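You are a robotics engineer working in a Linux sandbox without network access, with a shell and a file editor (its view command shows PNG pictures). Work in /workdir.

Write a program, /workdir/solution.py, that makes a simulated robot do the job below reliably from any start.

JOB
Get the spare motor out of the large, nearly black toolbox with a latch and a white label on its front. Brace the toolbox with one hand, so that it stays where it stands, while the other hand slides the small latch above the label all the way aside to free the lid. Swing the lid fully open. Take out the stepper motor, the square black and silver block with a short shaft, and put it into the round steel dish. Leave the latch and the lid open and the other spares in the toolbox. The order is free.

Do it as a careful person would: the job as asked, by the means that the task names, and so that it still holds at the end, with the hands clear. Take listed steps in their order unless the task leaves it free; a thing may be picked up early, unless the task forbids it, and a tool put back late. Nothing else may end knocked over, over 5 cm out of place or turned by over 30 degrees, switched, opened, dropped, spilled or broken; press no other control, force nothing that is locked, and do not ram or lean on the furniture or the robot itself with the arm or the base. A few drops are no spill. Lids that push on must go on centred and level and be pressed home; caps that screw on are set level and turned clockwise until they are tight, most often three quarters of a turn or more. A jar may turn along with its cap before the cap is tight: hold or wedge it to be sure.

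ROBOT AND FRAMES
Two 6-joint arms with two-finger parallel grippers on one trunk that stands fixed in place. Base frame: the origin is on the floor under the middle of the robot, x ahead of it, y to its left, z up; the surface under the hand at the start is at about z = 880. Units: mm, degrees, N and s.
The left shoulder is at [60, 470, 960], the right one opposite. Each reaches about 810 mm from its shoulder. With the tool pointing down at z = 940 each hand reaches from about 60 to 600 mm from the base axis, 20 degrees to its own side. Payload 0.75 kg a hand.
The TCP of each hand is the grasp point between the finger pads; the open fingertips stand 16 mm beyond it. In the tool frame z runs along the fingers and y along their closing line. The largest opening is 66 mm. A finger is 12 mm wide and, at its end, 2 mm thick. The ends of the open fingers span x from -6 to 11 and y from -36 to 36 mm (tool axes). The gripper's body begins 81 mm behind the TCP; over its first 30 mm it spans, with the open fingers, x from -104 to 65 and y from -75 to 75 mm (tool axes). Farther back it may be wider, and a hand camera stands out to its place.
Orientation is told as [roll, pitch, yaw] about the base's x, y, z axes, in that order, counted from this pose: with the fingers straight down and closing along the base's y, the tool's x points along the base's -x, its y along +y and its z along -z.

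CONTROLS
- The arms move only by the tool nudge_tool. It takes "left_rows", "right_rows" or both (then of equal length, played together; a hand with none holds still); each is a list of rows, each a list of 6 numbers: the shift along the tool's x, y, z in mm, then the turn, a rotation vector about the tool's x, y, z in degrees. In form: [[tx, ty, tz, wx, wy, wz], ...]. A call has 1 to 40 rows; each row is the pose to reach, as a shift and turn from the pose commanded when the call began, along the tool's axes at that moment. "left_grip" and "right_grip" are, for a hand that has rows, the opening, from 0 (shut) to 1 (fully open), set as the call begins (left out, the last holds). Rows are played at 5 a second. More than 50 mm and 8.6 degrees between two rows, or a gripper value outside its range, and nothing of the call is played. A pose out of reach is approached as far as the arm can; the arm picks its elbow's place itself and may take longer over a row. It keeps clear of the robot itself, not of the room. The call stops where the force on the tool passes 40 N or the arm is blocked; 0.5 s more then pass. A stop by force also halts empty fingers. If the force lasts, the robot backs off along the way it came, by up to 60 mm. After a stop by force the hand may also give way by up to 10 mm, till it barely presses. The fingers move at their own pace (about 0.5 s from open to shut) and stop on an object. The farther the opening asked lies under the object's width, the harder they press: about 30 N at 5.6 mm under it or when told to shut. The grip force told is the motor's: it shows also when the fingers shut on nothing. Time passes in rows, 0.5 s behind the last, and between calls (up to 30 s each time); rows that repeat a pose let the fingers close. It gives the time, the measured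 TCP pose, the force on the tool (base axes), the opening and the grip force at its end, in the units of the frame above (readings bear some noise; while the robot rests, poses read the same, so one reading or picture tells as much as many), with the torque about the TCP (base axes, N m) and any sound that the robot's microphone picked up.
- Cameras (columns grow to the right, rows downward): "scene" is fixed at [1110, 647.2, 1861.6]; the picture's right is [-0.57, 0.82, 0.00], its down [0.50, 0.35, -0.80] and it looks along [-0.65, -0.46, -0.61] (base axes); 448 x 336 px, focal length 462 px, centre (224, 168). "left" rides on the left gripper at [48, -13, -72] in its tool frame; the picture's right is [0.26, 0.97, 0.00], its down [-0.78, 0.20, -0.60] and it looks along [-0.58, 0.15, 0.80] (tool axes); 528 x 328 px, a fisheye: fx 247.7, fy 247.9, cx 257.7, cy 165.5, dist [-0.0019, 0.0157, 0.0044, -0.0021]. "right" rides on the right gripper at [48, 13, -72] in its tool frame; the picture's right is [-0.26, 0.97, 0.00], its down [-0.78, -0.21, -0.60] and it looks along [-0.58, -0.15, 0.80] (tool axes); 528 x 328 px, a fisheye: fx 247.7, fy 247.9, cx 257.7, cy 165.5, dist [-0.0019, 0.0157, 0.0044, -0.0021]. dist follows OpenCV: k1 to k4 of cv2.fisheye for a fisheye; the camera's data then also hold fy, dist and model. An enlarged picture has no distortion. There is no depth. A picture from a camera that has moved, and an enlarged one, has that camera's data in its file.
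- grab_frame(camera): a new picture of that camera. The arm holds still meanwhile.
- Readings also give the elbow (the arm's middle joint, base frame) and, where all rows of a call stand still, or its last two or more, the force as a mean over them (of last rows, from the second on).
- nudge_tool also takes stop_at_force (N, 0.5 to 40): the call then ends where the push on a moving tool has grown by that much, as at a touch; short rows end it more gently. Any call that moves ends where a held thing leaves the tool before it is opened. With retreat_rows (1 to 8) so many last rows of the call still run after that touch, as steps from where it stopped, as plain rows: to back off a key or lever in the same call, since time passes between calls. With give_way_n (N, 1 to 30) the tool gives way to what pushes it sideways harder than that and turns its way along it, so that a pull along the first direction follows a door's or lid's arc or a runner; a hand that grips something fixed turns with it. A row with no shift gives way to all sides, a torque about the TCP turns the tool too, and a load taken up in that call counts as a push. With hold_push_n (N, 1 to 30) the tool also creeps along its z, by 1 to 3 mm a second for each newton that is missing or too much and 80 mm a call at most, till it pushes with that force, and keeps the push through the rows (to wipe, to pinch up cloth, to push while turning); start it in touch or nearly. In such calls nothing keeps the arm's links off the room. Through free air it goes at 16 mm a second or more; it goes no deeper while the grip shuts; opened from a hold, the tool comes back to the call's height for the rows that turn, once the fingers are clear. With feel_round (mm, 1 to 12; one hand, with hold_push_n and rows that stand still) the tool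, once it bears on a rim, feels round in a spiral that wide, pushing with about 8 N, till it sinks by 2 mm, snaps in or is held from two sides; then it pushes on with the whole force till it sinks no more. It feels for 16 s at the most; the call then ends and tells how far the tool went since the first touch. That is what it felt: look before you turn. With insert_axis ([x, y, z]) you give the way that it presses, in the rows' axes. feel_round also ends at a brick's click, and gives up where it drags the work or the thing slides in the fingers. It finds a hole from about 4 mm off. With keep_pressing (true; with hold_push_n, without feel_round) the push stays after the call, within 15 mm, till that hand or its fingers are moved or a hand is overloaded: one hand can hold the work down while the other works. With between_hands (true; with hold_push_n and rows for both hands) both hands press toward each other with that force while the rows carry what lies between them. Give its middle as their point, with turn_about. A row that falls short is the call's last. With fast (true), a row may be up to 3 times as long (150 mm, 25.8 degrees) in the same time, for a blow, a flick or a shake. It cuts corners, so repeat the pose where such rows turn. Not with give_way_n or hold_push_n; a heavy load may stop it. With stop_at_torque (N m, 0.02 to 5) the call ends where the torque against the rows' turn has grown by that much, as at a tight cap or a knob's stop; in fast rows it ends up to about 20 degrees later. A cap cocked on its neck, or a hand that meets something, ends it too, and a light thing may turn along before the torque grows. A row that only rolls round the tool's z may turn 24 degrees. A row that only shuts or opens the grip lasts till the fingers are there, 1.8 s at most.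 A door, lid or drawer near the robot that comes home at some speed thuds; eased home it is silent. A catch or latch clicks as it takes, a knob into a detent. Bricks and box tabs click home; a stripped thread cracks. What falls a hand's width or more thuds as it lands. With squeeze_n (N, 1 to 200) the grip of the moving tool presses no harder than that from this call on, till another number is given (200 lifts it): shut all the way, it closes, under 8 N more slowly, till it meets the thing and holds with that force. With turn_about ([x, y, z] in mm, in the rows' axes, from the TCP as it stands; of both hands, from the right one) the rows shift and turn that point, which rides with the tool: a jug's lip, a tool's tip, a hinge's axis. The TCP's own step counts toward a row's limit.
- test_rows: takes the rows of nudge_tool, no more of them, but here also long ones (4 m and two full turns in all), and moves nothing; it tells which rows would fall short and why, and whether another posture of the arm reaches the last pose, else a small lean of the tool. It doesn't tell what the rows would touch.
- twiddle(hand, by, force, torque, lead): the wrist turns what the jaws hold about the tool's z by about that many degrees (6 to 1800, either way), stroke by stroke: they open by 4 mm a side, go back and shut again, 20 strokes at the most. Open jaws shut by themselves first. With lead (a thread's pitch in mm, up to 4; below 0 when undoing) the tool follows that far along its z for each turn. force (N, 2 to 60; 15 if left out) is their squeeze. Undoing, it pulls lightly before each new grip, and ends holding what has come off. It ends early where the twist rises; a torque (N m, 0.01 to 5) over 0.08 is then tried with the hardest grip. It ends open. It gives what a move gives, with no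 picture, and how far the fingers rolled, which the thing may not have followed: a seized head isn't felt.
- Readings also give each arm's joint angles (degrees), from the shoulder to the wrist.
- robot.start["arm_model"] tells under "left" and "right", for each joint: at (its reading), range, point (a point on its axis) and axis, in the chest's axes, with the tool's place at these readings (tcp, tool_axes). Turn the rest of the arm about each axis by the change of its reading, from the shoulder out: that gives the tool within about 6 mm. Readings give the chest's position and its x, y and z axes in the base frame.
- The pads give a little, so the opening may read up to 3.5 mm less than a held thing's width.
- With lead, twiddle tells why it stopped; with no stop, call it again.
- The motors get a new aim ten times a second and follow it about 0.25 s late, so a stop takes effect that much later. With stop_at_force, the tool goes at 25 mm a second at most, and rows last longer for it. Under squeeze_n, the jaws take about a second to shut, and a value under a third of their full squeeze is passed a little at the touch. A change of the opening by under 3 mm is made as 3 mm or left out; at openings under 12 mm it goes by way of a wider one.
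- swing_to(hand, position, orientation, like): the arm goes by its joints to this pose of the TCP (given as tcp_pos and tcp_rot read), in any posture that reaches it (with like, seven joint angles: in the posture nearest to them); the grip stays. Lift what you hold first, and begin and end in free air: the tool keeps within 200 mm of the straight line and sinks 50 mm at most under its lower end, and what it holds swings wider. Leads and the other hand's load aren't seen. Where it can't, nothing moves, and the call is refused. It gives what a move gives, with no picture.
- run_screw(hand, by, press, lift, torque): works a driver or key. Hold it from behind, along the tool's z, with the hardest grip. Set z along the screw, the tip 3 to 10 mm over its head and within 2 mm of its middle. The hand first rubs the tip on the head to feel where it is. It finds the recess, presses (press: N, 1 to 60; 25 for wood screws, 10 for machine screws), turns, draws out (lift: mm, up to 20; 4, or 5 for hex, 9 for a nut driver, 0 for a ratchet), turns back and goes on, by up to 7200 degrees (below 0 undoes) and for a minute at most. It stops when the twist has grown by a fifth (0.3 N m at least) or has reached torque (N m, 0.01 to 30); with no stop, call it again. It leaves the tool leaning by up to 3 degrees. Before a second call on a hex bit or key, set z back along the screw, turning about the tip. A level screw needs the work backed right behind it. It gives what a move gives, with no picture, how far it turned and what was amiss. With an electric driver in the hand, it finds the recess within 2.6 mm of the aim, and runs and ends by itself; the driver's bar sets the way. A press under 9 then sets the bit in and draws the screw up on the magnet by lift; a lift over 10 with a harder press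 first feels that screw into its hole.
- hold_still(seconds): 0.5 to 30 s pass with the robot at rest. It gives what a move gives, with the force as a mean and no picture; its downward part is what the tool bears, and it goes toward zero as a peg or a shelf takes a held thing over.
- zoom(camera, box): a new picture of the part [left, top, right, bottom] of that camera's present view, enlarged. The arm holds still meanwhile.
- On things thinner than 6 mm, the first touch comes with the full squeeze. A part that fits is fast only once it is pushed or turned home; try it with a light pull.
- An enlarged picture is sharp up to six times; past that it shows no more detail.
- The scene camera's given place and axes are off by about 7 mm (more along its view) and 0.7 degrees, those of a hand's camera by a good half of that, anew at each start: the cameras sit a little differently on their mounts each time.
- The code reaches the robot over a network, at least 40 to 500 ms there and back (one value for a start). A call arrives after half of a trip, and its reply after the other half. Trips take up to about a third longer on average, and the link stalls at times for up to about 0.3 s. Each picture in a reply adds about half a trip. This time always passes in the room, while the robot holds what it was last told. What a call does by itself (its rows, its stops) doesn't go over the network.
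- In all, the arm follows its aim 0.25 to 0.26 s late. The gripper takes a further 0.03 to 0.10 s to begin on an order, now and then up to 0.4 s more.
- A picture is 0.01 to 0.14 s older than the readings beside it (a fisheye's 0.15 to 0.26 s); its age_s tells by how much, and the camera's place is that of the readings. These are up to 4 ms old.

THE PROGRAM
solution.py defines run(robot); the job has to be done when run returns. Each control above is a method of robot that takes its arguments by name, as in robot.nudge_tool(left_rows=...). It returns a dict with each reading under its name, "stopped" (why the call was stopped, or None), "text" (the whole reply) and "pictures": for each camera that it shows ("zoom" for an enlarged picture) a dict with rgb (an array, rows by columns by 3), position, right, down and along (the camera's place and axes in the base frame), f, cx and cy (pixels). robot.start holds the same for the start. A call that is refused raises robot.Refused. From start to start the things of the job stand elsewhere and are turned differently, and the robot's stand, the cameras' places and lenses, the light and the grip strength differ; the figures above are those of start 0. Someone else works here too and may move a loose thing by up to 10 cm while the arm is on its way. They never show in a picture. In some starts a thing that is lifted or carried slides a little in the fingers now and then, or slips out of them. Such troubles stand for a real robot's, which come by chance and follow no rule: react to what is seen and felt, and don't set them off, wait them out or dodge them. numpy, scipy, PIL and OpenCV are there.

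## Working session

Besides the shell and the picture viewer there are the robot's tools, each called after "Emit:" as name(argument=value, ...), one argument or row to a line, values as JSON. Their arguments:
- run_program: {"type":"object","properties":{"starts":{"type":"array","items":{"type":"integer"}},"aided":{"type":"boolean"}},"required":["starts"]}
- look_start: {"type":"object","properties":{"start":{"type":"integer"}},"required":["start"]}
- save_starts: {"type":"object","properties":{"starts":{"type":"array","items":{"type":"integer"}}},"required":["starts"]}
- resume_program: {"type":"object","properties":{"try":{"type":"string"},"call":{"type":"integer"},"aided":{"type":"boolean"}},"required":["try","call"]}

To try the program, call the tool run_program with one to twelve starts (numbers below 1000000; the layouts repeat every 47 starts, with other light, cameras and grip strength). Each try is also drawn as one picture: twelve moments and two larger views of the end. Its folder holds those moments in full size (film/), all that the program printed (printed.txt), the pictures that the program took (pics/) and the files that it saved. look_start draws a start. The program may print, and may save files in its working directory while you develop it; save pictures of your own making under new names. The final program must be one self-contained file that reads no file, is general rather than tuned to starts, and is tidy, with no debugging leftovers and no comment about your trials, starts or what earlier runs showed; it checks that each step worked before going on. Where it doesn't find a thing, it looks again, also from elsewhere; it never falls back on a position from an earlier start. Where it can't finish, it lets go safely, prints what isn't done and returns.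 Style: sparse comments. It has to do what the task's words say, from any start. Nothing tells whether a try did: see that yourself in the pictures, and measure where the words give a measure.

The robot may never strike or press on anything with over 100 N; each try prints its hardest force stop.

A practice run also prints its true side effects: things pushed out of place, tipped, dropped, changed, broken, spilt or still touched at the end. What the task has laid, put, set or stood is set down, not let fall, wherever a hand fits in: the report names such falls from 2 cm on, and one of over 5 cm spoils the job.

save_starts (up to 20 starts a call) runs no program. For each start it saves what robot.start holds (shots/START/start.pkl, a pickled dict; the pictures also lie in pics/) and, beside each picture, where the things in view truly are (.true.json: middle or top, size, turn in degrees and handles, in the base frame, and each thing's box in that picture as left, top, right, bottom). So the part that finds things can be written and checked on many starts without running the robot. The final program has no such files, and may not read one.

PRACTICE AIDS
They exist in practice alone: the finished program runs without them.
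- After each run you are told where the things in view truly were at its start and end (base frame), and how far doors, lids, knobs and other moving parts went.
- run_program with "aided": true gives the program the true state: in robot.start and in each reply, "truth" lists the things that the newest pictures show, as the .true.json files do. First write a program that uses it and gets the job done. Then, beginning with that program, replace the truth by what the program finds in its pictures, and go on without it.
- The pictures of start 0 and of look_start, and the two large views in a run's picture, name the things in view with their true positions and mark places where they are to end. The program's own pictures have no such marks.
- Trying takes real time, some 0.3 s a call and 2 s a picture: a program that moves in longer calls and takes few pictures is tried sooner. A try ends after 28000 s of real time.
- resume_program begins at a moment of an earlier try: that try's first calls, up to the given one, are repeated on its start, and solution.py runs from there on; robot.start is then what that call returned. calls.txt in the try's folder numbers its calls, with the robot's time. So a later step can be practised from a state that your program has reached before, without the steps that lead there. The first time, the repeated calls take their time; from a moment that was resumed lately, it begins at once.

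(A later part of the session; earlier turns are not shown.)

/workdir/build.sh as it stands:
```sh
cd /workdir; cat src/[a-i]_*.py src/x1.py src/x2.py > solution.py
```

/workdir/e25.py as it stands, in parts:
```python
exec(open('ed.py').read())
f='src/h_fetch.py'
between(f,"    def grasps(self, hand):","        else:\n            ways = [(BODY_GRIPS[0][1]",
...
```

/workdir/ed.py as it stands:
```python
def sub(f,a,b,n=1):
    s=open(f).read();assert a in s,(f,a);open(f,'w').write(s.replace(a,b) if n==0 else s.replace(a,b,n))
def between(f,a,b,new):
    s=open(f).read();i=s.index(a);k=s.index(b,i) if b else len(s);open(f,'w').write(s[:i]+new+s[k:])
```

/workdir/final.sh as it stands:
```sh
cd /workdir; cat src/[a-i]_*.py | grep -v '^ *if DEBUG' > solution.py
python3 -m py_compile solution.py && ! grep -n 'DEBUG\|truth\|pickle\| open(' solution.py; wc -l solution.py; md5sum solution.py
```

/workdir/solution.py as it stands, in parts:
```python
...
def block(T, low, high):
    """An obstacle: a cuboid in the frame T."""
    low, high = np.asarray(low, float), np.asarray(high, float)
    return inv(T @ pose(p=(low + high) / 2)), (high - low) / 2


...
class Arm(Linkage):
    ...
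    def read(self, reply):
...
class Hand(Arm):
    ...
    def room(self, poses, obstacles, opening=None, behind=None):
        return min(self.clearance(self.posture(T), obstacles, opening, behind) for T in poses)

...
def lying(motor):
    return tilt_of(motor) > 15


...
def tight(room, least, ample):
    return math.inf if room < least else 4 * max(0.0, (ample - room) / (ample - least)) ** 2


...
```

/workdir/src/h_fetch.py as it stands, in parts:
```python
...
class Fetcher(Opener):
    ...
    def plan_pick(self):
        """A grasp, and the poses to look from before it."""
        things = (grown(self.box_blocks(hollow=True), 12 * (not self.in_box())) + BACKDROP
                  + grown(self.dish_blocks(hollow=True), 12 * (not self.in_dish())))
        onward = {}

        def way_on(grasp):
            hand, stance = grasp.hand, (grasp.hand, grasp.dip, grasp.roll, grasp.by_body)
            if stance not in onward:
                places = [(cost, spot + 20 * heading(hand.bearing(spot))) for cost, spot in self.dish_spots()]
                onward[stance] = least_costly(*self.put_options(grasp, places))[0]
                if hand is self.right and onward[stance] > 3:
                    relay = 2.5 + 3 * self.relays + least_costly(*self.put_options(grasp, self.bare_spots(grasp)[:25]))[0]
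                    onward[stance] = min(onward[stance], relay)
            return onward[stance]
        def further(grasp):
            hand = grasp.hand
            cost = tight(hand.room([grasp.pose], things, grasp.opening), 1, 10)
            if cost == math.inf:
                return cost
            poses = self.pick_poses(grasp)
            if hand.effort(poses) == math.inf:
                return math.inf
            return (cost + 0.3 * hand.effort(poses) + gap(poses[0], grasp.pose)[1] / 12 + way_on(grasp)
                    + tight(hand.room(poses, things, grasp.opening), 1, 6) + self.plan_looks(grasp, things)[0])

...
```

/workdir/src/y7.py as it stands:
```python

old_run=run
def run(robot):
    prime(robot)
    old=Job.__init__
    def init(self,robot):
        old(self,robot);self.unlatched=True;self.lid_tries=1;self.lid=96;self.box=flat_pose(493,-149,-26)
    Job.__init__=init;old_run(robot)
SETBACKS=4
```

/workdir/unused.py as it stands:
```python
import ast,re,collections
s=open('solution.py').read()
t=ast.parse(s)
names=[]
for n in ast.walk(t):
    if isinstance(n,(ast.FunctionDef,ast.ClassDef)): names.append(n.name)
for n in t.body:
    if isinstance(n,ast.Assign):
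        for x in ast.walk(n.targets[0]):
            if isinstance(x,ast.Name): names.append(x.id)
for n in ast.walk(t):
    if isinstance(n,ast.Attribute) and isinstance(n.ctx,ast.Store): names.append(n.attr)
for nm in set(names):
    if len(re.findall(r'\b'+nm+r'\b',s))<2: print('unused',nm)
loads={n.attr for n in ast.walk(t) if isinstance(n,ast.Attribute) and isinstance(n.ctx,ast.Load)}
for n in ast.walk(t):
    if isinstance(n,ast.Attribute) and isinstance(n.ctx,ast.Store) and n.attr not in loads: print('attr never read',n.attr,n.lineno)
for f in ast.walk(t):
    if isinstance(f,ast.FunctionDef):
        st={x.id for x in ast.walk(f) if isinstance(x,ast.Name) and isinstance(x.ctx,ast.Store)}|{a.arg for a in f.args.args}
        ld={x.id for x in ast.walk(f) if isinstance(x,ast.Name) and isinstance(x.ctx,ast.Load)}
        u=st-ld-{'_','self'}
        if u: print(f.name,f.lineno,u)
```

```bash
cd /workdir && cat > e26.py <<'EOF'
exec(open('ed.py').read())
f='src/h_fetch.py'
sub(f,"""        onward = {}

        def way_on""","""        things += [block(self.motor, (-6, -2, 0), (6, 2, 22))] * lying(self.motor)
        onward, least = {}, -0.5 if lying(self.motor) else 1

        def way_on""")
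sub(f,"cost = tight(hand.room([grasp.pose], things, grasp.opening), 1, 10)","cost = tight(hand.room([grasp.pose], things, grasp.opening), least, 10)")
sub(f,"tight(hand.room(poses, things, grasp.opening), 1, 6)","tight(hand.room(poses, things, grasp.opening), least, 6)")
EOF
python3 e26.py; sh build.sh; cat src/y7.py >> solution.py
```

```text
(no output)
```

Emit:
resume_program(
  try="062_start643",
  call=122,
  aided=true,
)

```text
start 643: the program ran to its end; ended at 385 s after 87 calls; force stops 0; side effects: none; picture: runs/065_start643/film.png
truly, at the start (base frame, mm): spares case middle [492.0, -154.0, 924.0], turned -28.0 degrees; spares case latch middle [459.0, -217.0, 965.0], slid to 0.0 (shut 0.0, open 26.0); spares case lid middle [493.0, -152.0, 977.0], turned to -0.0 degrees (shut 0.0, open 96.0); steel parts dish middle [361.0, 178.0, 901.0], turned 15.0 degrees; glass wash jar middle [540.0, 570.0, 925.0], turned -90.0 degrees; frame corner screw middle [520.0, 325.0, 902.0], turned to -0.0 degrees (shut 0.0, open 1440.0); frame corner middle [551.0, 303.0, 889.0], turned -90.0 degrees
truly, at the end (base frame, mm): spares case middle [493.0, -149.0, 924.0], turned -26.0 degrees; spares case lid middle [531.0, -73.0, 1034.0], turned to 95.4 degrees (shut 0.0, open 96.0); stepper motor middle [373.0, 182.0, 911.0], turned -108.0 degrees; steel parts dish middle [361.0, 178.0, 901.0], turned 15.0 degrees; glass wash jar middle [540.0, 570.0, 925.0], turned -90.0 degrees; frame corner screw middle [520.0, 325.0, 902.0], turned to -0.0 degrees (shut 0.0, open 1440.0); frame corner middle [551.0, 303.0, 889.0], turned -90.0 degrees; small blower housing middle [456.0, -155.0, 888.0], turned -34.0 degrees
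truly, parts that move: spares case latch slides from 0 (shut) to 26 (open) mm: 0 at the start, 0 to 26 on the way, 26 at the end; spares case lid turns from 0 (shut) to 96 (open) degrees: -0 at the start, -0 to 95.4 on the way, 95.4 at the end; frame corner screw turns from 0 (shut) to 1440 (open) degrees: -0 at the start, -0 to -0 on the way, -0 at the end; printer door turns from 0 (shut) to 100 (open) degrees: 57.1 at the start, 57.1 to 57.1 on the way, 57.1 at the end; side camera turns from -40 (shut) to 40 (open) degrees: -0 at the start, -0 to -0 on the way, -0 at the end; left belt tension knob turns from 0 (shut) to 180 (open) degrees: 180 at the start, 180 to 180 on the way, 180 at the end
Done: the toolbox is open and the motor is in the dish.
```

```bash
cd /workdir && cut -c1-170 runs/065_start643/out.txt | grep -v "sight\|calib" | head -90
```

```text
== survey
  label 0.9 2 lid 96.0
  dish right 0.78 [342. 180. 884.]
  dish left 0.8 [376. 202. 855.]
SURVEY box [ 503. -148.] -25 dish [359. 191.] lid 96.0
== seek
  outline 0.65
  anchor right [ 9.2  2.8 -6.1] [-1.3 -1.4  1.8] 11 3
  motor 0.78 90 [-67.4  20.8  21.2] 155
  body 0.72 [-66.2  21.2  39. ]
== pick
pick right 48.0 (88, 73, -30) 0.5
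  outline 0.77
  anchor right [-1.1  1.9  4.7] [-0.8 -0.6  0.1] 10 3
  motor 0.91 90 [-65.9  22.4  20.4] 154
  shift [-0.9 -0.8  0.6] 0.8
  motor 0.84 89 [-64.4  22.7  18.4] 155
  shift [-2.2 -0.7  2.3] -0.2
  motor 0.96 89 [-64.   21.   21.2] 156
  shift [-1.7  0.8 -0.5] -1.2
  at grasp [-0.2  0.2  1.6]
  width 38.8
== put
put (62, 75, 0) [316.   1. 920.]
  carry 22 [[454, -108, 1010], [424, -108, 1040], [394, -108, 1040], [364, -78, 1040], [334, -48, 1010], [315, 0, 973]]
  down [ 0.9  1.4 -1.9] 37.7
== seek
  motor 0.76 90 [-237.5   50.2   18.4] 88
== pick
pick left 58.0 (-27, 85, 180) 14.1
  motor 0.91 90 [-231.3   71.6   18.9] 88
  shift [-14.7 -16.9  -0.9] -0.5
  motor 0.88 90 [-238.7   46.6   16.7] 87
  shift [2.8 3.  1.3] 0.8
  at grasp [ 1.   0.3 -0.7]
  width 34.7
== put
  carry 12 [[309, -2, 940], [339, 28, 940], [339, 58, 970], [339, 88, 1000], [339, 118, 1000], [339, 148, 1000], [359, 191, 994]]
  dish 0.69 [ -2. -17.  -4.]
put (-20, 85, 180) [352. 175. 921.]
  down [ 0.9 -0.3  1.2] 34.7
== seek
  dish 0.96 [ 7. 10. -8.]
  motor 0.64 90 [-270.5  243.2   36.4] 97
Done: the toolbox is open and the motor is in the dish.
```

```bash
cd /workdir && cp -r src src_bak15; sh final.sh; python3 unused.py; cp solution.py final_v4.py
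```

```text
2189 solution.py
8d0a71e4ced191d8d2a7610de5803086  solution.py
unused run
```

Emit:
run_program(
  starts=[647,648,649,650,651,652,653,654,655,656,657,658],
)

```text
start 647: the program ran to its end; ended at 405 s after 198 calls; force stops 0; side effects: none; picture: runs/066_start647/film.png
truly, at the start (base frame, mm): spares case middle [388.0, -154.0, 924.0], turned -81.0 degrees; spares case latch middle [317.0, -165.0, 965.0], slid to 0.0 (shut 0.0, open 26.0); spares case lid middle [390.0, -154.0, 977.0], turned to -0.0 degrees (shut 0.0, open 96.0); steel parts dish middle [357.0, 197.0, 901.0], turned -106.0 degrees; glass wash jar middle [540.0, 520.0, 925.0], turned -90.0 degrees; wire brush middle [540.0, 740.0, 900.0], turned -87.0 degrees
truly, at the end (base frame, mm): spares case middle [393.0, -152.0, 924.0], turned -81.0 degrees; spares case latch middle [326.0, -188.0, 965.0], slid to 26.0 (shut 0.0, open 26.0); spares case lid middle [478.0, -139.0, 1034.0], turned to 96.0 degrees (shut 0.0, open 96.0); stepper motor middle [363.0, 206.0, 923.0], turned 151.0 degrees; steel parts dish middle [357.0, 197.0, 901.0], turned -106.0 degrees; glass wash jar middle [540.0, 520.0, 925.0], turned -90.0 degrees; wire brush middle [540.0, 740.0, 900.0], turned -87.0 degrees; frame corner screw middle [520.0, 172.0, 902.0], turned to 0.0 degrees (shut 0.0, open 1440.0); small blower housing middle [367.0, -125.0, 888.0], turned -89.0 degrees
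truly, parts that move: spares case latch slides from 0 (shut) to 26 (open) mm: 0 at the start, 0 to 26 on the way, 26 at the end; spares case lid turns from 0 (shut) to 96 (open) degrees: -0 at the start, -0 to 96 on the way, 96 at the end; frame corner screw turns from 0 (shut) to 1440 (open) degrees: 0 at the start, 0 to 0 on the way, 0 at the end; printer door turns from 0 (shut) to 100 (open) degrees: 57.1 at the start, 57.1 to 57.1 on the way, 57.1 at the end; side camera turns from -40 (shut) to 40 (open) degrees: -0 at the start, -0 to -0 on the way, -0 at the end; filament dryer dial turns from 0 (shut) to 180 (open) degrees: 0 at the start, 0 to 0 on the way, 0 at the end
Setback: stopped in row 5 (right hand): the held thing left the tool; the commanded pose is now the measured one
Done: the toolbox is open and the motor is in the dish.

start 648: the program ran to its end; ended at 220 s after 137 calls; force stops 0; side effects: none; picture: runs/066_start648/film.png
truly, at the start (base frame, mm): spares case middle [445.0, -52.0, 924.0], turned -53.0 degrees; spares case latch middle [389.0, -95.0, 965.0], slid to 0.0 (shut 0.0, open 26.0); spares case lid middle [447.0, -51.0, 977.0], turned to -0.0 degrees (shut 0.0, open 96.0); steel parts dish middle [427.0, 349.0, 901.0], turned -13.0 degrees; glass wash jar middle [540.0, 520.0, 925.0], turned -90.0 degrees; wire brush middle [540.0, 740.0, 900.0], turned -87.0 degrees
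truly, at the end (base frame, mm): spares case middle [449.0, -47.0, 924.0], turned -53.0 degrees; spares case latch middle [408.0, -110.0, 965.0], slid to 26.0 (shut 0.0, open 26.0); spares case lid middle [518.0, 4.0, 1034.0], turned to 96.0 degrees (shut 0.0, open 96.0); stepper motor middle [430.0, 346.0, 923.0], turned -14.0 degrees; steel parts dish middle [427.0, 349.0, 901.0], turned -13.0 degrees; glass wash jar middle [540.0, 520.0, 925.0], turned -90.0 degrees; wire brush middle [540.0, 740.0, 900.0], turned -87.0 degrees; frame corner screw middle [640.0, 372.0, 902.0], turned to -0.0 degrees (shut 0.0, open 1440.0)
truly, parts that move: spares case latch slides from 0 (shut) to 26 (open) mm: 0 at the start, 0 to 26 on the way, 26 at the end; spares case lid turns from 0 (shut) to 96 (open) degrees: -0 at the start, -0 to 96 on the way, 96 at the end; frame corner screw turns from 0 (shut) to 1440 (open) degrees: -0 at the start, -0 to -0 on the way, -0 at the end; printer door turns from 0 (shut) to 100 (open) degrees: 57.1 at the start, 57.1 to 57.1 on the way, 57.1 at the end; filament dryer dial turns from 0 (shut) to 180 (open) degrees: 0 at the start, 0 to 0 on the way, 0 at the end; filament dryer lid turns from 0 (shut) to 105 (open) degrees: -0 at the start, -0 to -0 on the way, -0 at the end
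Done: the toolbox is open and the motor is in the dish.

start 649: the program ran to its end; ended at 238 s after 157 calls; force stops 1, the hardest at 40 N; side effects: none; picture: runs/066_start649/film.png
truly, at the start (base frame, mm): spares case middle [561.0, 20.0, 924.0], turned 30.0 degrees; spares case latch middle [597.0, -41.0, 965.0], slid to 0.0 (shut 0.0, open 26.0); spares case lid middle [560.0, 22.0, 977.0], turned to -0.0 degrees (shut 0.0, open 96.0); steel parts dish middle [298.0, 104.0, 901.0], turned -8.0 degrees; glass wash jar middle [540.0, 470.0, 925.0], turned -90.0 degrees; frame corner middle [506.0, 300.0, 889.0], turned -90.0 degrees; wire brush middle [540.0, 690.0, 900.0], turned -87.0 degrees; empty spool middle [655.0, 535.0, 903.0], turned -82.0 degrees
truly, at the end (base frame, mm): spares case middle [563.0, 21.0, 924.0], turned 31.0 degrees; spares case latch middle [622.0, -26.0, 965.0], slid to 26.0 (shut 0.0, open 26.0); spares case lid middle [518.0, 94.0, 1034.0], turned to 96.0 degrees (shut 0.0, open 96.0); stepper motor middle [297.0, 107.0, 923.0], turned 71.0 degrees; steel parts dish middle [298.0, 104.0, 901.0], turned -8.0 degrees; glass wash jar middle [540.0, 470.0, 925.0], turned -90.0 degrees; frame corner middle [506.0, 300.0, 889.0], turned -90.0 degrees; wire brush middle [540.0, 690.0, 900.0], turned -87.0 degrees; empty spool middle [655.0, 535.0, 903.0], turned -82.0 degrees
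truly, parts that move: spares case latch slides from 0 (shut) to 26 (open) mm: 0 at the start, 0 to 26 on the way, 26 at the end; spares case lid turns from 0 (shut) to 96 (open) degrees: -0 at the start, -0 to 96 on the way, 96 at the end; frame corner screw turns from 0 (shut) to 1440 (open) degrees: 0 at the start, 0 to 0 on the way, 0 at the end; printer menu dial turns from 0 (shut) to 240 (open) degrees: 0 at the start, 0 to 0 on the way, 0 at the end; left belt tension knob turns from 0 (shut) to 180 (open) degrees: 180 at the start, 180 to 180 on the way, 180 at the end; printer door turns from 0 (shut) to 100 (open) degrees: 57.1 at the start, 57.1 to 57.1 on the way, 57.1 at the end; side camera turns from -40 (shut) to 40 (open) degrees: -0 at the start, -0 to -0 on the way, -0 at the end; filament dryer dial turns from 0 (shut) to 180 (open) degrees: 0 at the start, 0 to 0 on the way, 0 at the end
Done: the toolbox is open and the motor is in the dish.

start 650: the program ran to its end; ended at 258 s after 136 calls; force stops 2, the hardest at 40 N; side effects: none; picture: runs/066_start650/film.png
truly, at the start (base frame, mm): spares case middle [423.0, 47.0, 924.0], turned 180.0 degrees; spares case latch middle [424.0, 118.0, 965.0], slid to 0.0 (shut 0.0, open 26.0); spares case lid middle [424.0, 44.0, 977.0], turned to -0.0 degrees (shut 0.0, open 96.0); steel parts dish middle [332.0, 311.0, 901.0], turned -142.0 degrees; frame corner middle [551.0, 350.0, 889.0], turned -90.0 degrees
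truly, at the end (base frame, mm): spares case middle [425.0, 45.0, 924.0], turned -179.0 degrees; spares case latch middle [398.0, 115.0, 965.0], slid to 26.0 (shut 0.0, open 26.0); spares case lid middle [426.0, -41.0, 1034.0], turned to 96.0 degrees (shut 0.0, open 96.0); stepper motor middle [335.0, 306.0, 923.0], turned 173.0 degrees; steel parts dish middle [332.0, 311.0, 901.0], turned -142.0 degrees; frame corner screw middle [520.0, 372.0, 902.0], turned to -0.0 degrees (shut 0.0, open 1440.0); frame corner middle [551.0, 350.0, 889.0], turned -90.0 degrees
truly, parts that move: spares case latch slides from 0 (shut) to 26 (open) mm: 0 at the start, 0 to 26 on the way, 26 at the end; spares case lid turns from 0 (shut) to 96 (open) degrees: -0 at the start, -0 to 96 on the way, 96 at the end; frame corner screw turns from 0 (shut) to 1440 (open) degrees: -0 at the start, -0 to -0 on the way, -0 at the end; filament dryer dial turns from 0 (shut) to 180 (open) degrees: 0 at the start, 0 to 0 on the way, 0 at the end; printer door turns from 0 (shut) to 100 (open) degrees: 57.1 at the start, 57.1 to 57.1 on the way, 57.1 at the end
Done: the toolbox is open and the motor is in the dish.

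start 651: the program ran to its end; ended at 257 s after 132 calls; force stops 0; side effects: none; picture: runs/066_start651/film.png
truly, at the start (base frame, mm): spares case middle [380.0, -22.0, 924.0], turned -146.0 degrees; spares case latch middle [341.0, 37.0, 965.0], slid to 0.0 (shut 0.0, open 26.0); spares case lid middle [382.0, -24.0, 977.0], turned to -0.0 degrees (shut 0.0, open 96.0); steel parts dish middle [323.0, 197.0, 901.0], turned -87.0 degrees; frame corner middle [551.0, 385.0, 889.0], turned -90.0 degrees; glass wash jar middle [540.0, 720.0, 925.0], turned -90.0 degrees; printed pulley middle [645.0, -512.0, 885.0], turned -90.0 degrees
truly, at the end (base frame, mm): spares case middle [384.0, -27.0, 924.0], turned -148.0 degrees; spares case latch middle [325.0, 19.0, 965.0], slid to 26.0 (shut 0.0, open 26.0); spares case lid middle [430.0, -100.0, 1034.0], turned to 96.0 degrees (shut 0.0, open 96.0); stepper motor middle [324.0, 193.0, 923.0], turned -158.0 degrees; steel parts dish middle [323.0, 197.0, 901.0], turned -87.0 degrees; frame corner middle [551.0, 385.0, 889.0], turned -90.0 degrees; glass wash jar middle [540.0, 720.0, 925.0], turned -90.0 degrees; printed pulley middle [645.0, -512.0, 885.0], turned -90.0 degrees
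truly, parts that move: spares case latch slides from 0 (shut) to 26 (open) mm: 0 at the start, 0 to 26 on the way, 26 at the end; spares case lid turns from 0 (shut) to 96 (open) degrees: -0 at the start, -0 to 96 on the way, 96 at the end; frame corner screw turns from 0 (shut) to 1440 (open) degrees: 0 at the start, 0 to 0 on the way, 0 at the end; printer door turns from 0 (shut) to 100 (open) degrees: 57.1 at the start, 57.1 to 57.1 on the way, 57.1 at the end; printer menu dial turns from 0 (shut) to 240 (open) degrees: 0 at the start, 0 to 0 on the way, 0 at the end; right belt tension knob turns from 0 (shut) to 180 (open) degrees: 180 at the start, 180 to 180 on the way, 180 at the end
Done: the toolbox is open and the motor is in the dish.

start 652: the program ran to its end; ended at 207 s after 131 calls; force stops 0; side effects: none; picture: runs/066_start652/film.png
truly, at the start (base frame, mm): spares case middle [384.0, 62.0, 924.0], turned -172.0 degrees; spares case latch middle [375.0, 133.0, 965.0], slid to 0.0 (shut 0.0, open 26.0); spares case lid middle [385.0, 60.0, 977.0], turned to -0.0 degrees (shut 0.0, open 96.0); steel parts dish middle [306.0, 320.0, 901.0], turned -134.0 degrees; frame corner middle [481.0, 350.0, 889.0], turned -90.0 degrees
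truly, at the end (base frame, mm): spares case middle [386.0, 55.0, 924.0], turned -173.0 degrees; spares case latch middle [352.0, 123.0, 965.0], slid to 26.0 (shut 0.0, open 26.0); spares case lid middle [396.0, -30.0, 1034.0], turned to 96.0 degrees (shut 0.0, open 96.0); stepper motor middle [308.0, 313.0, 923.0], turned 145.0 degrees; steel parts dish middle [306.0, 320.0, 901.0], turned -134.0 degrees; frame corner middle [481.0, 350.0, 889.0], turned -90.0 degrees; glass wash jar middle [540.0, 520.0, 925.0], turned -90.0 degrees; wire brush middle [540.0, 740.0, 900.0], turned -87.0 degrees; empty spool middle [655.0, 585.0, 903.0], turned -82.0 degrees
truly, parts that move: spares case latch slides from 0 (shut) to 26 (open) mm: 0 at the start, 0 to 26 on the way, 26 at the end; spares case lid turns from 0 (shut) to 96 (open) degrees: -0 at the start, -0 to 96 on the way, 96 at the end; frame corner screw turns from 0 (shut) to 1440 (open) degrees: 0 at the start, 0 to 0 on the way, 0 at the end; filament dryer dial turns from 0 (shut) to 180 (open) degrees: 0 at the start, 0 to 0 on the way, 0 at the end
Done: the toolbox is open and the motor is in the dish.

start 653: the program ran to its end; ended at 243 s after 136 calls; force stops 1, the hardest at 40 N; side effects: none; picture: runs/066_start653/film.png
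truly, at the start (base frame, mm): spares case middle [419.0, -28.0, 924.0], turned -154.0 degrees; spares case latch middle [388.0, 36.0, 965.0], slid to 0.0 (shut 0.0, open 26.0); spares case lid middle [420.0, -30.0, 977.0], turned to -0.0 degrees (shut 0.0, open 96.0); steel parts dish middle [490.0, 182.0, 901.0], turned 89.0 degrees
truly, at the end (base frame, mm): spares case middle [419.0, -30.0, 924.0], turned -154.0 degrees; spares case latch middle [365.0, 22.0, 965.0], slid to 26.0 (shut 0.0, open 26.0); spares case lid middle [457.0, -107.0, 1034.0], turned to 96.0 degrees (shut 0.0, open 96.0); stepper motor middle [489.0, 183.0, 923.0], turned -139.0 degrees; steel parts dish middle [490.0, 182.0, 901.0], turned 89.0 degrees; glass wash jar middle [640.0, 420.0, 925.0], turned -90.0 degrees; wire brush middle [640.0, 640.0, 900.0], turned -87.0 degrees
truly, parts that move: spares case latch slides from 0 (shut) to 26 (open) mm: 0 at the start, 0 to 26 on the way, 26 at the end; spares case lid turns from 0 (shut) to 96 (open) degrees: -0 at the start, -0 to 96 on the way, 96 at the end; frame corner screw turns from 0 (shut) to 1440 (open) degrees: -0 at the start, -0 to -0 on the way, -0 at the end; filament dryer dial turns from 0 (shut) to 180 (open) degrees: 0 at the start, 0 to 0 on the way, 0 at the end
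Done: the toolbox is open and the motor is in the dish.

start 654: the program ran to its end; ended at 475 s after 187 calls; force stops 0; side effects: none; picture: runs/066_start654/film.png
truly, at the start (base frame, mm): spares case middle [569.0, -219.0, 924.0], turned 24.0 degrees; spares case latch middle [599.0, -283.0, 965.0], slid to 0.0 (shut 0.0, open 26.0); spares case lid middle [568.0, -216.0, 977.0], turned to -0.0 degrees (shut 0.0, open 96.0); steel parts dish middle [412.0, 52.0, 901.0], turned 74.0 degrees; glass wash jar middle [540.0, 520.0, 925.0], turned -90.0 degrees; frame corner middle [551.0, 228.0, 889.0], turned -90.0 degrees; wire brush middle [540.0, 740.0, 900.0], turned -87.0 degrees
truly, at the end (base frame, mm): spares case middle [569.0, -219.0, 924.0], turned 24.0 degrees; spares case latch middle [599.0, -283.0, 965.0], slid to 0.0 (shut 0.0, open 26.0); spares case lid middle [568.0, -216.0, 977.0], turned to -0.0 degrees (shut 0.0, open 96.0); steel parts dish middle [412.0, 52.0, 901.0], turned 74.0 degrees; glass wash jar middle [540.0, 520.0, 925.0], turned -90.0 degrees; frame corner screw middle [520.0, 250.0, 902.0], turned to -0.0 degrees (shut 0.0, open 1440.0); frame corner middle [551.0, 228.0, 889.0], turned -90.0 degrees; wire brush middle [540.0, 740.0, 900.0], turned -87.0 degrees
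truly, parts that move: spares case latch slides from 0 (shut) to 26 (open) mm: 0 at the start, 0 to 0 on the way, 0 at the end; spares case lid turns from 0 (shut) to 96 (open) degrees: -0 at the start, -0 to -0 on the way, -0 at the end; frame corner screw turns from 0 (shut) to 1440 (open) degrees: -0 at the start, -0 to -0 on the way, -0 at the end; printer door turns from 0 (shut) to 100 (open) degrees: 57.1 at the start, 57.1 to 57.1 on the way, 57.1 at the end; printer menu dial turns from 0 (shut) to 240 (open) degrees: 0 at the start, 0 to 0 on the way, 0 at the end; side camera turns from -40 (shut) to 40 (open) degrees: -0 at the start, -0 to -0 on the way, -0 at the end; bit case lid turns from 0 (shut) to 110 (open) degrees: -0 at the start, -0 to -0 on the way, -0 at the end
Setback: found no way to the latch with the toolbox braced
Setback: found no way to the latch with the toolbox braced
Setback: found no way to the latch with the toolbox braced
Setback: found no way to the latch with the toolbox braced
Setback: found no way to the latch with the toolbox braced
Setback: found no way to the latch with the toolbox braced
Setback: found no way to the latch with the toolbox braced
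Setback: found no way to the latch with the toolbox braced
Setback: found no way to the latch with the toolbox braced
Setback: found no way to the latch with the toolbox braced
Setback: found no way to the latch with the toolbox braced
Setback: found no way to the latch with the toolbox braced
Setback: found no way to the latch with the toolbox braced
Setback: found no way to the latch with the toolbox braced
Not done: the latch is not aside; the lid is not fully open; the motor is not in the dish

start 655: the program ran to its end; ended at 241 s after 160 calls; force stops 0; side effects: none; picture: runs/066_start655/film.png
truly, at the start (base frame, mm): spares case middle [549.0, -113.0, 924.0], turned -62.0 degrees; spares case latch middle [486.0, -147.0, 965.0], slid to 0.0 (shut 0.0, open 26.0); spares case lid middle [551.0, -112.0, 977.0], turned to -0.0 degrees (shut 0.0, open 96.0); steel parts dish middle [474.0, 215.0, 901.0], turned -1.0 degrees; frame corner screw middle [534.0, 422.0, 902.0], turned to -0.0 degrees (shut 0.0, open 1440.0); frame corner middle [565.0, 400.0, 889.0], turned -90.0 degrees; glass wash jar middle [590.0, 570.0, 925.0], turned -90.0 degrees
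truly, at the end (base frame, mm): spares case middle [552.0, -110.0, 924.0], turned -62.0 degrees; spares case latch middle [502.0, -166.0, 965.0], slid to 26.0 (shut 0.0, open 26.0); spares case lid middle [628.0, -69.0, 1034.0], turned to 96.0 degrees (shut 0.0, open 96.0); stepper motor middle [474.0, 217.0, 923.0], turned -33.0 degrees; steel parts dish middle [474.0, 215.0, 901.0], turned -1.0 degrees; frame corner screw middle [534.0, 422.0, 902.0], turned to -0.0 degrees (shut 0.0, open 1440.0); frame corner middle [565.0, 400.0, 889.0], turned -90.0 degrees; glass wash jar middle [590.0, 570.0, 925.0], turned -90.0 degrees
truly, parts that move: spares case latch slides from 0 (shut) to 26 (open) mm: 0 at the start, 0 to 26 on the way, 26 at the end; spares case lid turns from 0 (shut) to 96 (open) degrees: -0 at the start, -0 to 96 on the way, 96 at the end; frame corner screw turns from 0 (shut) to 1440 (open) degrees: -0 at the start, -0 to -0 on the way, -0 at the end; printer door turns from 0 (shut) to 100 (open) degrees: 57.1 at the start, 57.1 to 57.1 on the way, 57.1 at the end; printer menu dial turns from 0 (shut) to 240 (open) degrees: 0 at the start, 0 to 0 on the way, 0 at the end; side camera turns from -40 (shut) to 40 (open) degrees: -0 at the start, -0 to -0 on the way, -0 at the end; filament dryer dial turns from 0 (shut) to 180 (open) degrees: 0 at the start, 0 to 0 on the way, 0 at the end
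Done: the toolbox is open and the motor is in the dish.

start 656: the program ran to its end; ended at 297 s after 161 calls; force stops 0; side effects: none; picture: runs/066_start656/film.png
truly, at the start (base frame, mm): spares case middle [406.0, -31.0, 924.0], turned 5.0 degrees; spares case latch middle [412.0, -102.0, 965.0], slid to 0.0 (shut 0.0, open 26.0); spares case lid middle [405.0, -29.0, 977.0], turned to -0.0 degrees (shut 0.0, open 96.0); steel parts dish middle [317.0, 326.0, 901.0], turned -175.0 degrees; glass wash jar middle [540.0, 470.0, 925.0], turned -90.0 degrees; frame corner middle [480.0, 300.0, 889.0], turned -90.0 degrees; wire brush middle [540.0, 690.0, 900.0], turned -87.0 degrees; empty spool middle [655.0, 535.0, 903.0], turned -82.0 degrees
truly, at the end (base frame, mm): spares case middle [404.0, -28.0, 924.0], turned 4.0 degrees; spares case latch middle [436.0, -97.0, 965.0], slid to 26.0 (shut 0.0, open 26.0); spares case lid middle [398.0, 58.0, 1034.0], turned to 96.0 degrees (shut 0.0, open 96.0); stepper motor middle [321.0, 328.0, 923.0], turned -53.0 degrees; steel parts dish middle [317.0, 326.0, 901.0], turned -175.0 degrees; frame corner screw middle [449.0, 322.0, 902.0], turned to 0.0 degrees (shut 0.0, open 1440.0); glass wash jar middle [540.0, 470.0, 925.0], turned -90.0 degrees; frame corner middle [480.0, 300.0, 889.0], turned -90.0 degrees; wire brush middle [540.0, 690.0, 900.0], turned -87.0 degrees; empty spool middle [655.0, 535.0, 903.0], turned -82.0 degrees
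truly, parts that move: spares case latch slides from 0 (shut) to 26 (open) mm: 0 at the start, 0 to 26 on the way, 26 at the end; spares case lid turns from 0 (shut) to 96 (open) degrees: -0 at the start, -0 to 96 on the way, 96 at the end; frame corner screw turns from 0 (shut) to 1440 (open) degrees: 0 at the start, 0 to 0 on the way, 0 at the end; printer door turns from 0 (shut) to 100 (open) degrees: 57.1 at the start, 57.1 to 57.1 on the way, 57.1 at the end; printer menu dial turns from 0 (shut) to 240 (open) degrees: 0 at the start, 0 to 0 on the way, 0 at the end; filament dryer dial turns from 0 (shut) to 180 (open) degrees: 0 at the start, 0 to 0 on the way, 0 at the end; top bench drawer unit drawer slides from 0 (shut) to 455 (open) mm: 0 at the start, 0 to 0 on the way, 0 at the end
Done: the toolbox is open and the motor is in the dish.

start 657: the program ran to its end; ended at 242 s after 140 calls; force stops 0; side effects: none; picture: runs/066_start657/film.png
truly, at the start (base frame, mm): spares case middle [582.0, -105.0, 924.0], turned -64.0 degrees; spares case latch middle [518.0, -135.0, 965.0], slid to 0.0 (shut 0.0, open 26.0); spares case lid middle [584.0, -103.0, 977.0], turned to -0.0 degrees (shut 0.0, open 96.0); steel parts dish middle [403.0, 129.0, 901.0], turned 11.0 degrees; glass wash jar middle [590.0, 470.0, 925.0], turned -90.0 degrees; wire brush middle [590.0, 690.0, 900.0], turned -87.0 degrees; frame corner middle [644.0, 300.0, 889.0], turned -90.0 degrees
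truly, at the end (base frame, mm): spares case middle [585.0, -102.0, 924.0], turned -64.0 degrees; spares case latch middle [533.0, -156.0, 965.0], slid to 26.0 (shut 0.0, open 26.0); spares case lid middle [662.0, -63.0, 1034.0], turned to 96.0 degrees (shut 0.0, open 96.0); stepper motor middle [404.0, 131.0, 923.0], turned -41.0 degrees; steel parts dish middle [403.0, 129.0, 901.0], turned 11.0 degrees; glass wash jar middle [590.0, 470.0, 925.0], turned -90.0 degrees; wire brush middle [590.0, 690.0, 900.0], turned -87.0 degrees; frame corner middle [644.0, 300.0, 889.0], turned -90.0 degrees
truly, parts that move: spares case latch slides from 0 (shut) to 26 (open) mm: 0 at the start, 0 to 26 on the way, 26 at the end; spares case lid turns from 0 (shut) to 96 (open) degrees: -0 at the start, -0 to 96 on the way, 96 at the end; printer door turns from 0 (shut) to 100 (open) degrees: 57.1 at the start, 57.1 to 57.1 on the way, 57.1 at the end; printer menu dial turns from 0 (shut) to 240 (open) degrees: 0 at the start, 0 to 0 on the way, 0 at the end; left belt tension knob turns from 0 (shut) to 180 (open) degrees: 180 at the start, 180 to 180 on the way, 180 at the end; side camera turns from -40 (shut) to 40 (open) degrees: -0 at the start, -0 to -0 on the way, -0 at the end
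Done: the toolbox is open and the motor is in the dish.

start 658: the program ran to its end; ended at 221 s after 128 calls; force stops 0; side effects: none; picture: runs/066_start658/film.png
truly, at the start (base frame, mm): spares case middle [454.0, -78.0, 924.0], turned -74.0 degrees; spares case latch middle [386.0, -98.0, 965.0], slid to 0.0 (shut 0.0, open 26.0); spares case lid middle [456.0, -77.0, 977.0], turned to -0.0 degrees (shut 0.0, open 96.0); steel parts dish middle [320.0, 214.0, 901.0], turned -56.0 degrees; glass wash jar middle [540.0, 520.0, 925.0], turned -90.0 degrees; frame corner middle [551.0, 289.0, 889.0], turned -90.0 degrees; wire brush middle [540.0, 740.0, 900.0], turned -87.0 degrees
truly, at the end (base frame, mm): spares case middle [455.0, -79.0, 924.0], turned -74.0 degrees; spares case latch middle [394.0, -124.0, 965.0], slid to 26.0 (shut 0.0, open 26.0); spares case lid middle [538.0, -55.0, 1034.0], turned to 96.0 degrees (shut 0.0, open 96.0); stepper motor middle [321.0, 210.0, 923.0], turned -63.0 degrees; steel parts dish middle [320.0, 214.0, 901.0], turned -56.0 degrees; glass wash jar middle [540.0, 520.0, 925.0], turned -90.0 degrees; frame corner screw middle [520.0, 311.0, 902.0], turned to -0.0 degrees (shut 0.0, open 1440.0); frame corner middle [551.0, 289.0, 889.0], turned -90.0 degrees; wire brush middle [540.0, 740.0, 900.0], turned -87.0 degrees
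truly, parts that move: spares case latch slides from 0 (shut) to 26 (open) mm: 0 at the start, 0 to 26 on the way, 26 at the end; spares case lid turns from 0 (shut) to 96 (open) degrees: -0 at the start, -0 to 96 on the way, 96 at the end; frame corner screw turns from 0 (shut) to 1440 (open) degrees: -0 at the start, -0 to -0 on the way, -0 at the end
Done: the toolbox is open and the motor is in the dish.
```

```bash
cd /workdir && md5sum solution.py final_v4.py && wc -l solution.py && python3 -c "import ast;ast.parse(open('solution.py').read());print('ok')" && grep -n "open(\|truth\|pickle\|imwrite" solution.py | head; ls | head -80
```

```text
8d0a71e4ced191d8d2a7610de5803086  solution.py
8d0a71e4ced191d8d2a7610de5803086  final_v4.py
2189 solution.py
ok
1119:def find_in_open(view, floors):
1806:        quality, seen = find_in_open(view, self.floors_near(around, reach))
__pycache__
ba.py
bl.py
braces0.pkl
braces1.pkl
braces2.pkl
braces3.pkl
braces4.pkl
build.sh
e1.py
e10.py
e11.py
e12.py
e13.py
e14.py
e15.py
e16.py
e17.py
e18.py
e19.py
e2.py
e20.py
e21.py
e22.py
e23.py
e24.py
e25.py
e26.py
e3.py
e4.py
e5.py
e6.py
e7.py
e8.py
e9.py
ed.py
ex1.py
ex2.py
ex3.py
ex4.py
final.sh
final_v1.py
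final_v2.py
final_v3.py
final_v4.py
fing.py
fix.pkl
fr.py
kept.py
kfit.py
lg.sh
lib0.py
ls.sh
lt.py
lv.sh
m.png
mont.py
mp.py
o1.txt
o2.txt
offc.py
offd.py
offe.py
offf.py
offg.py
offh.py
offl.py
offm.py
offm2.py
offp.py
offq.py
offs.py
p1.py
p2.py
pics
plans.pkl
plans0.pkl
rect.py
rim.py
runs
```

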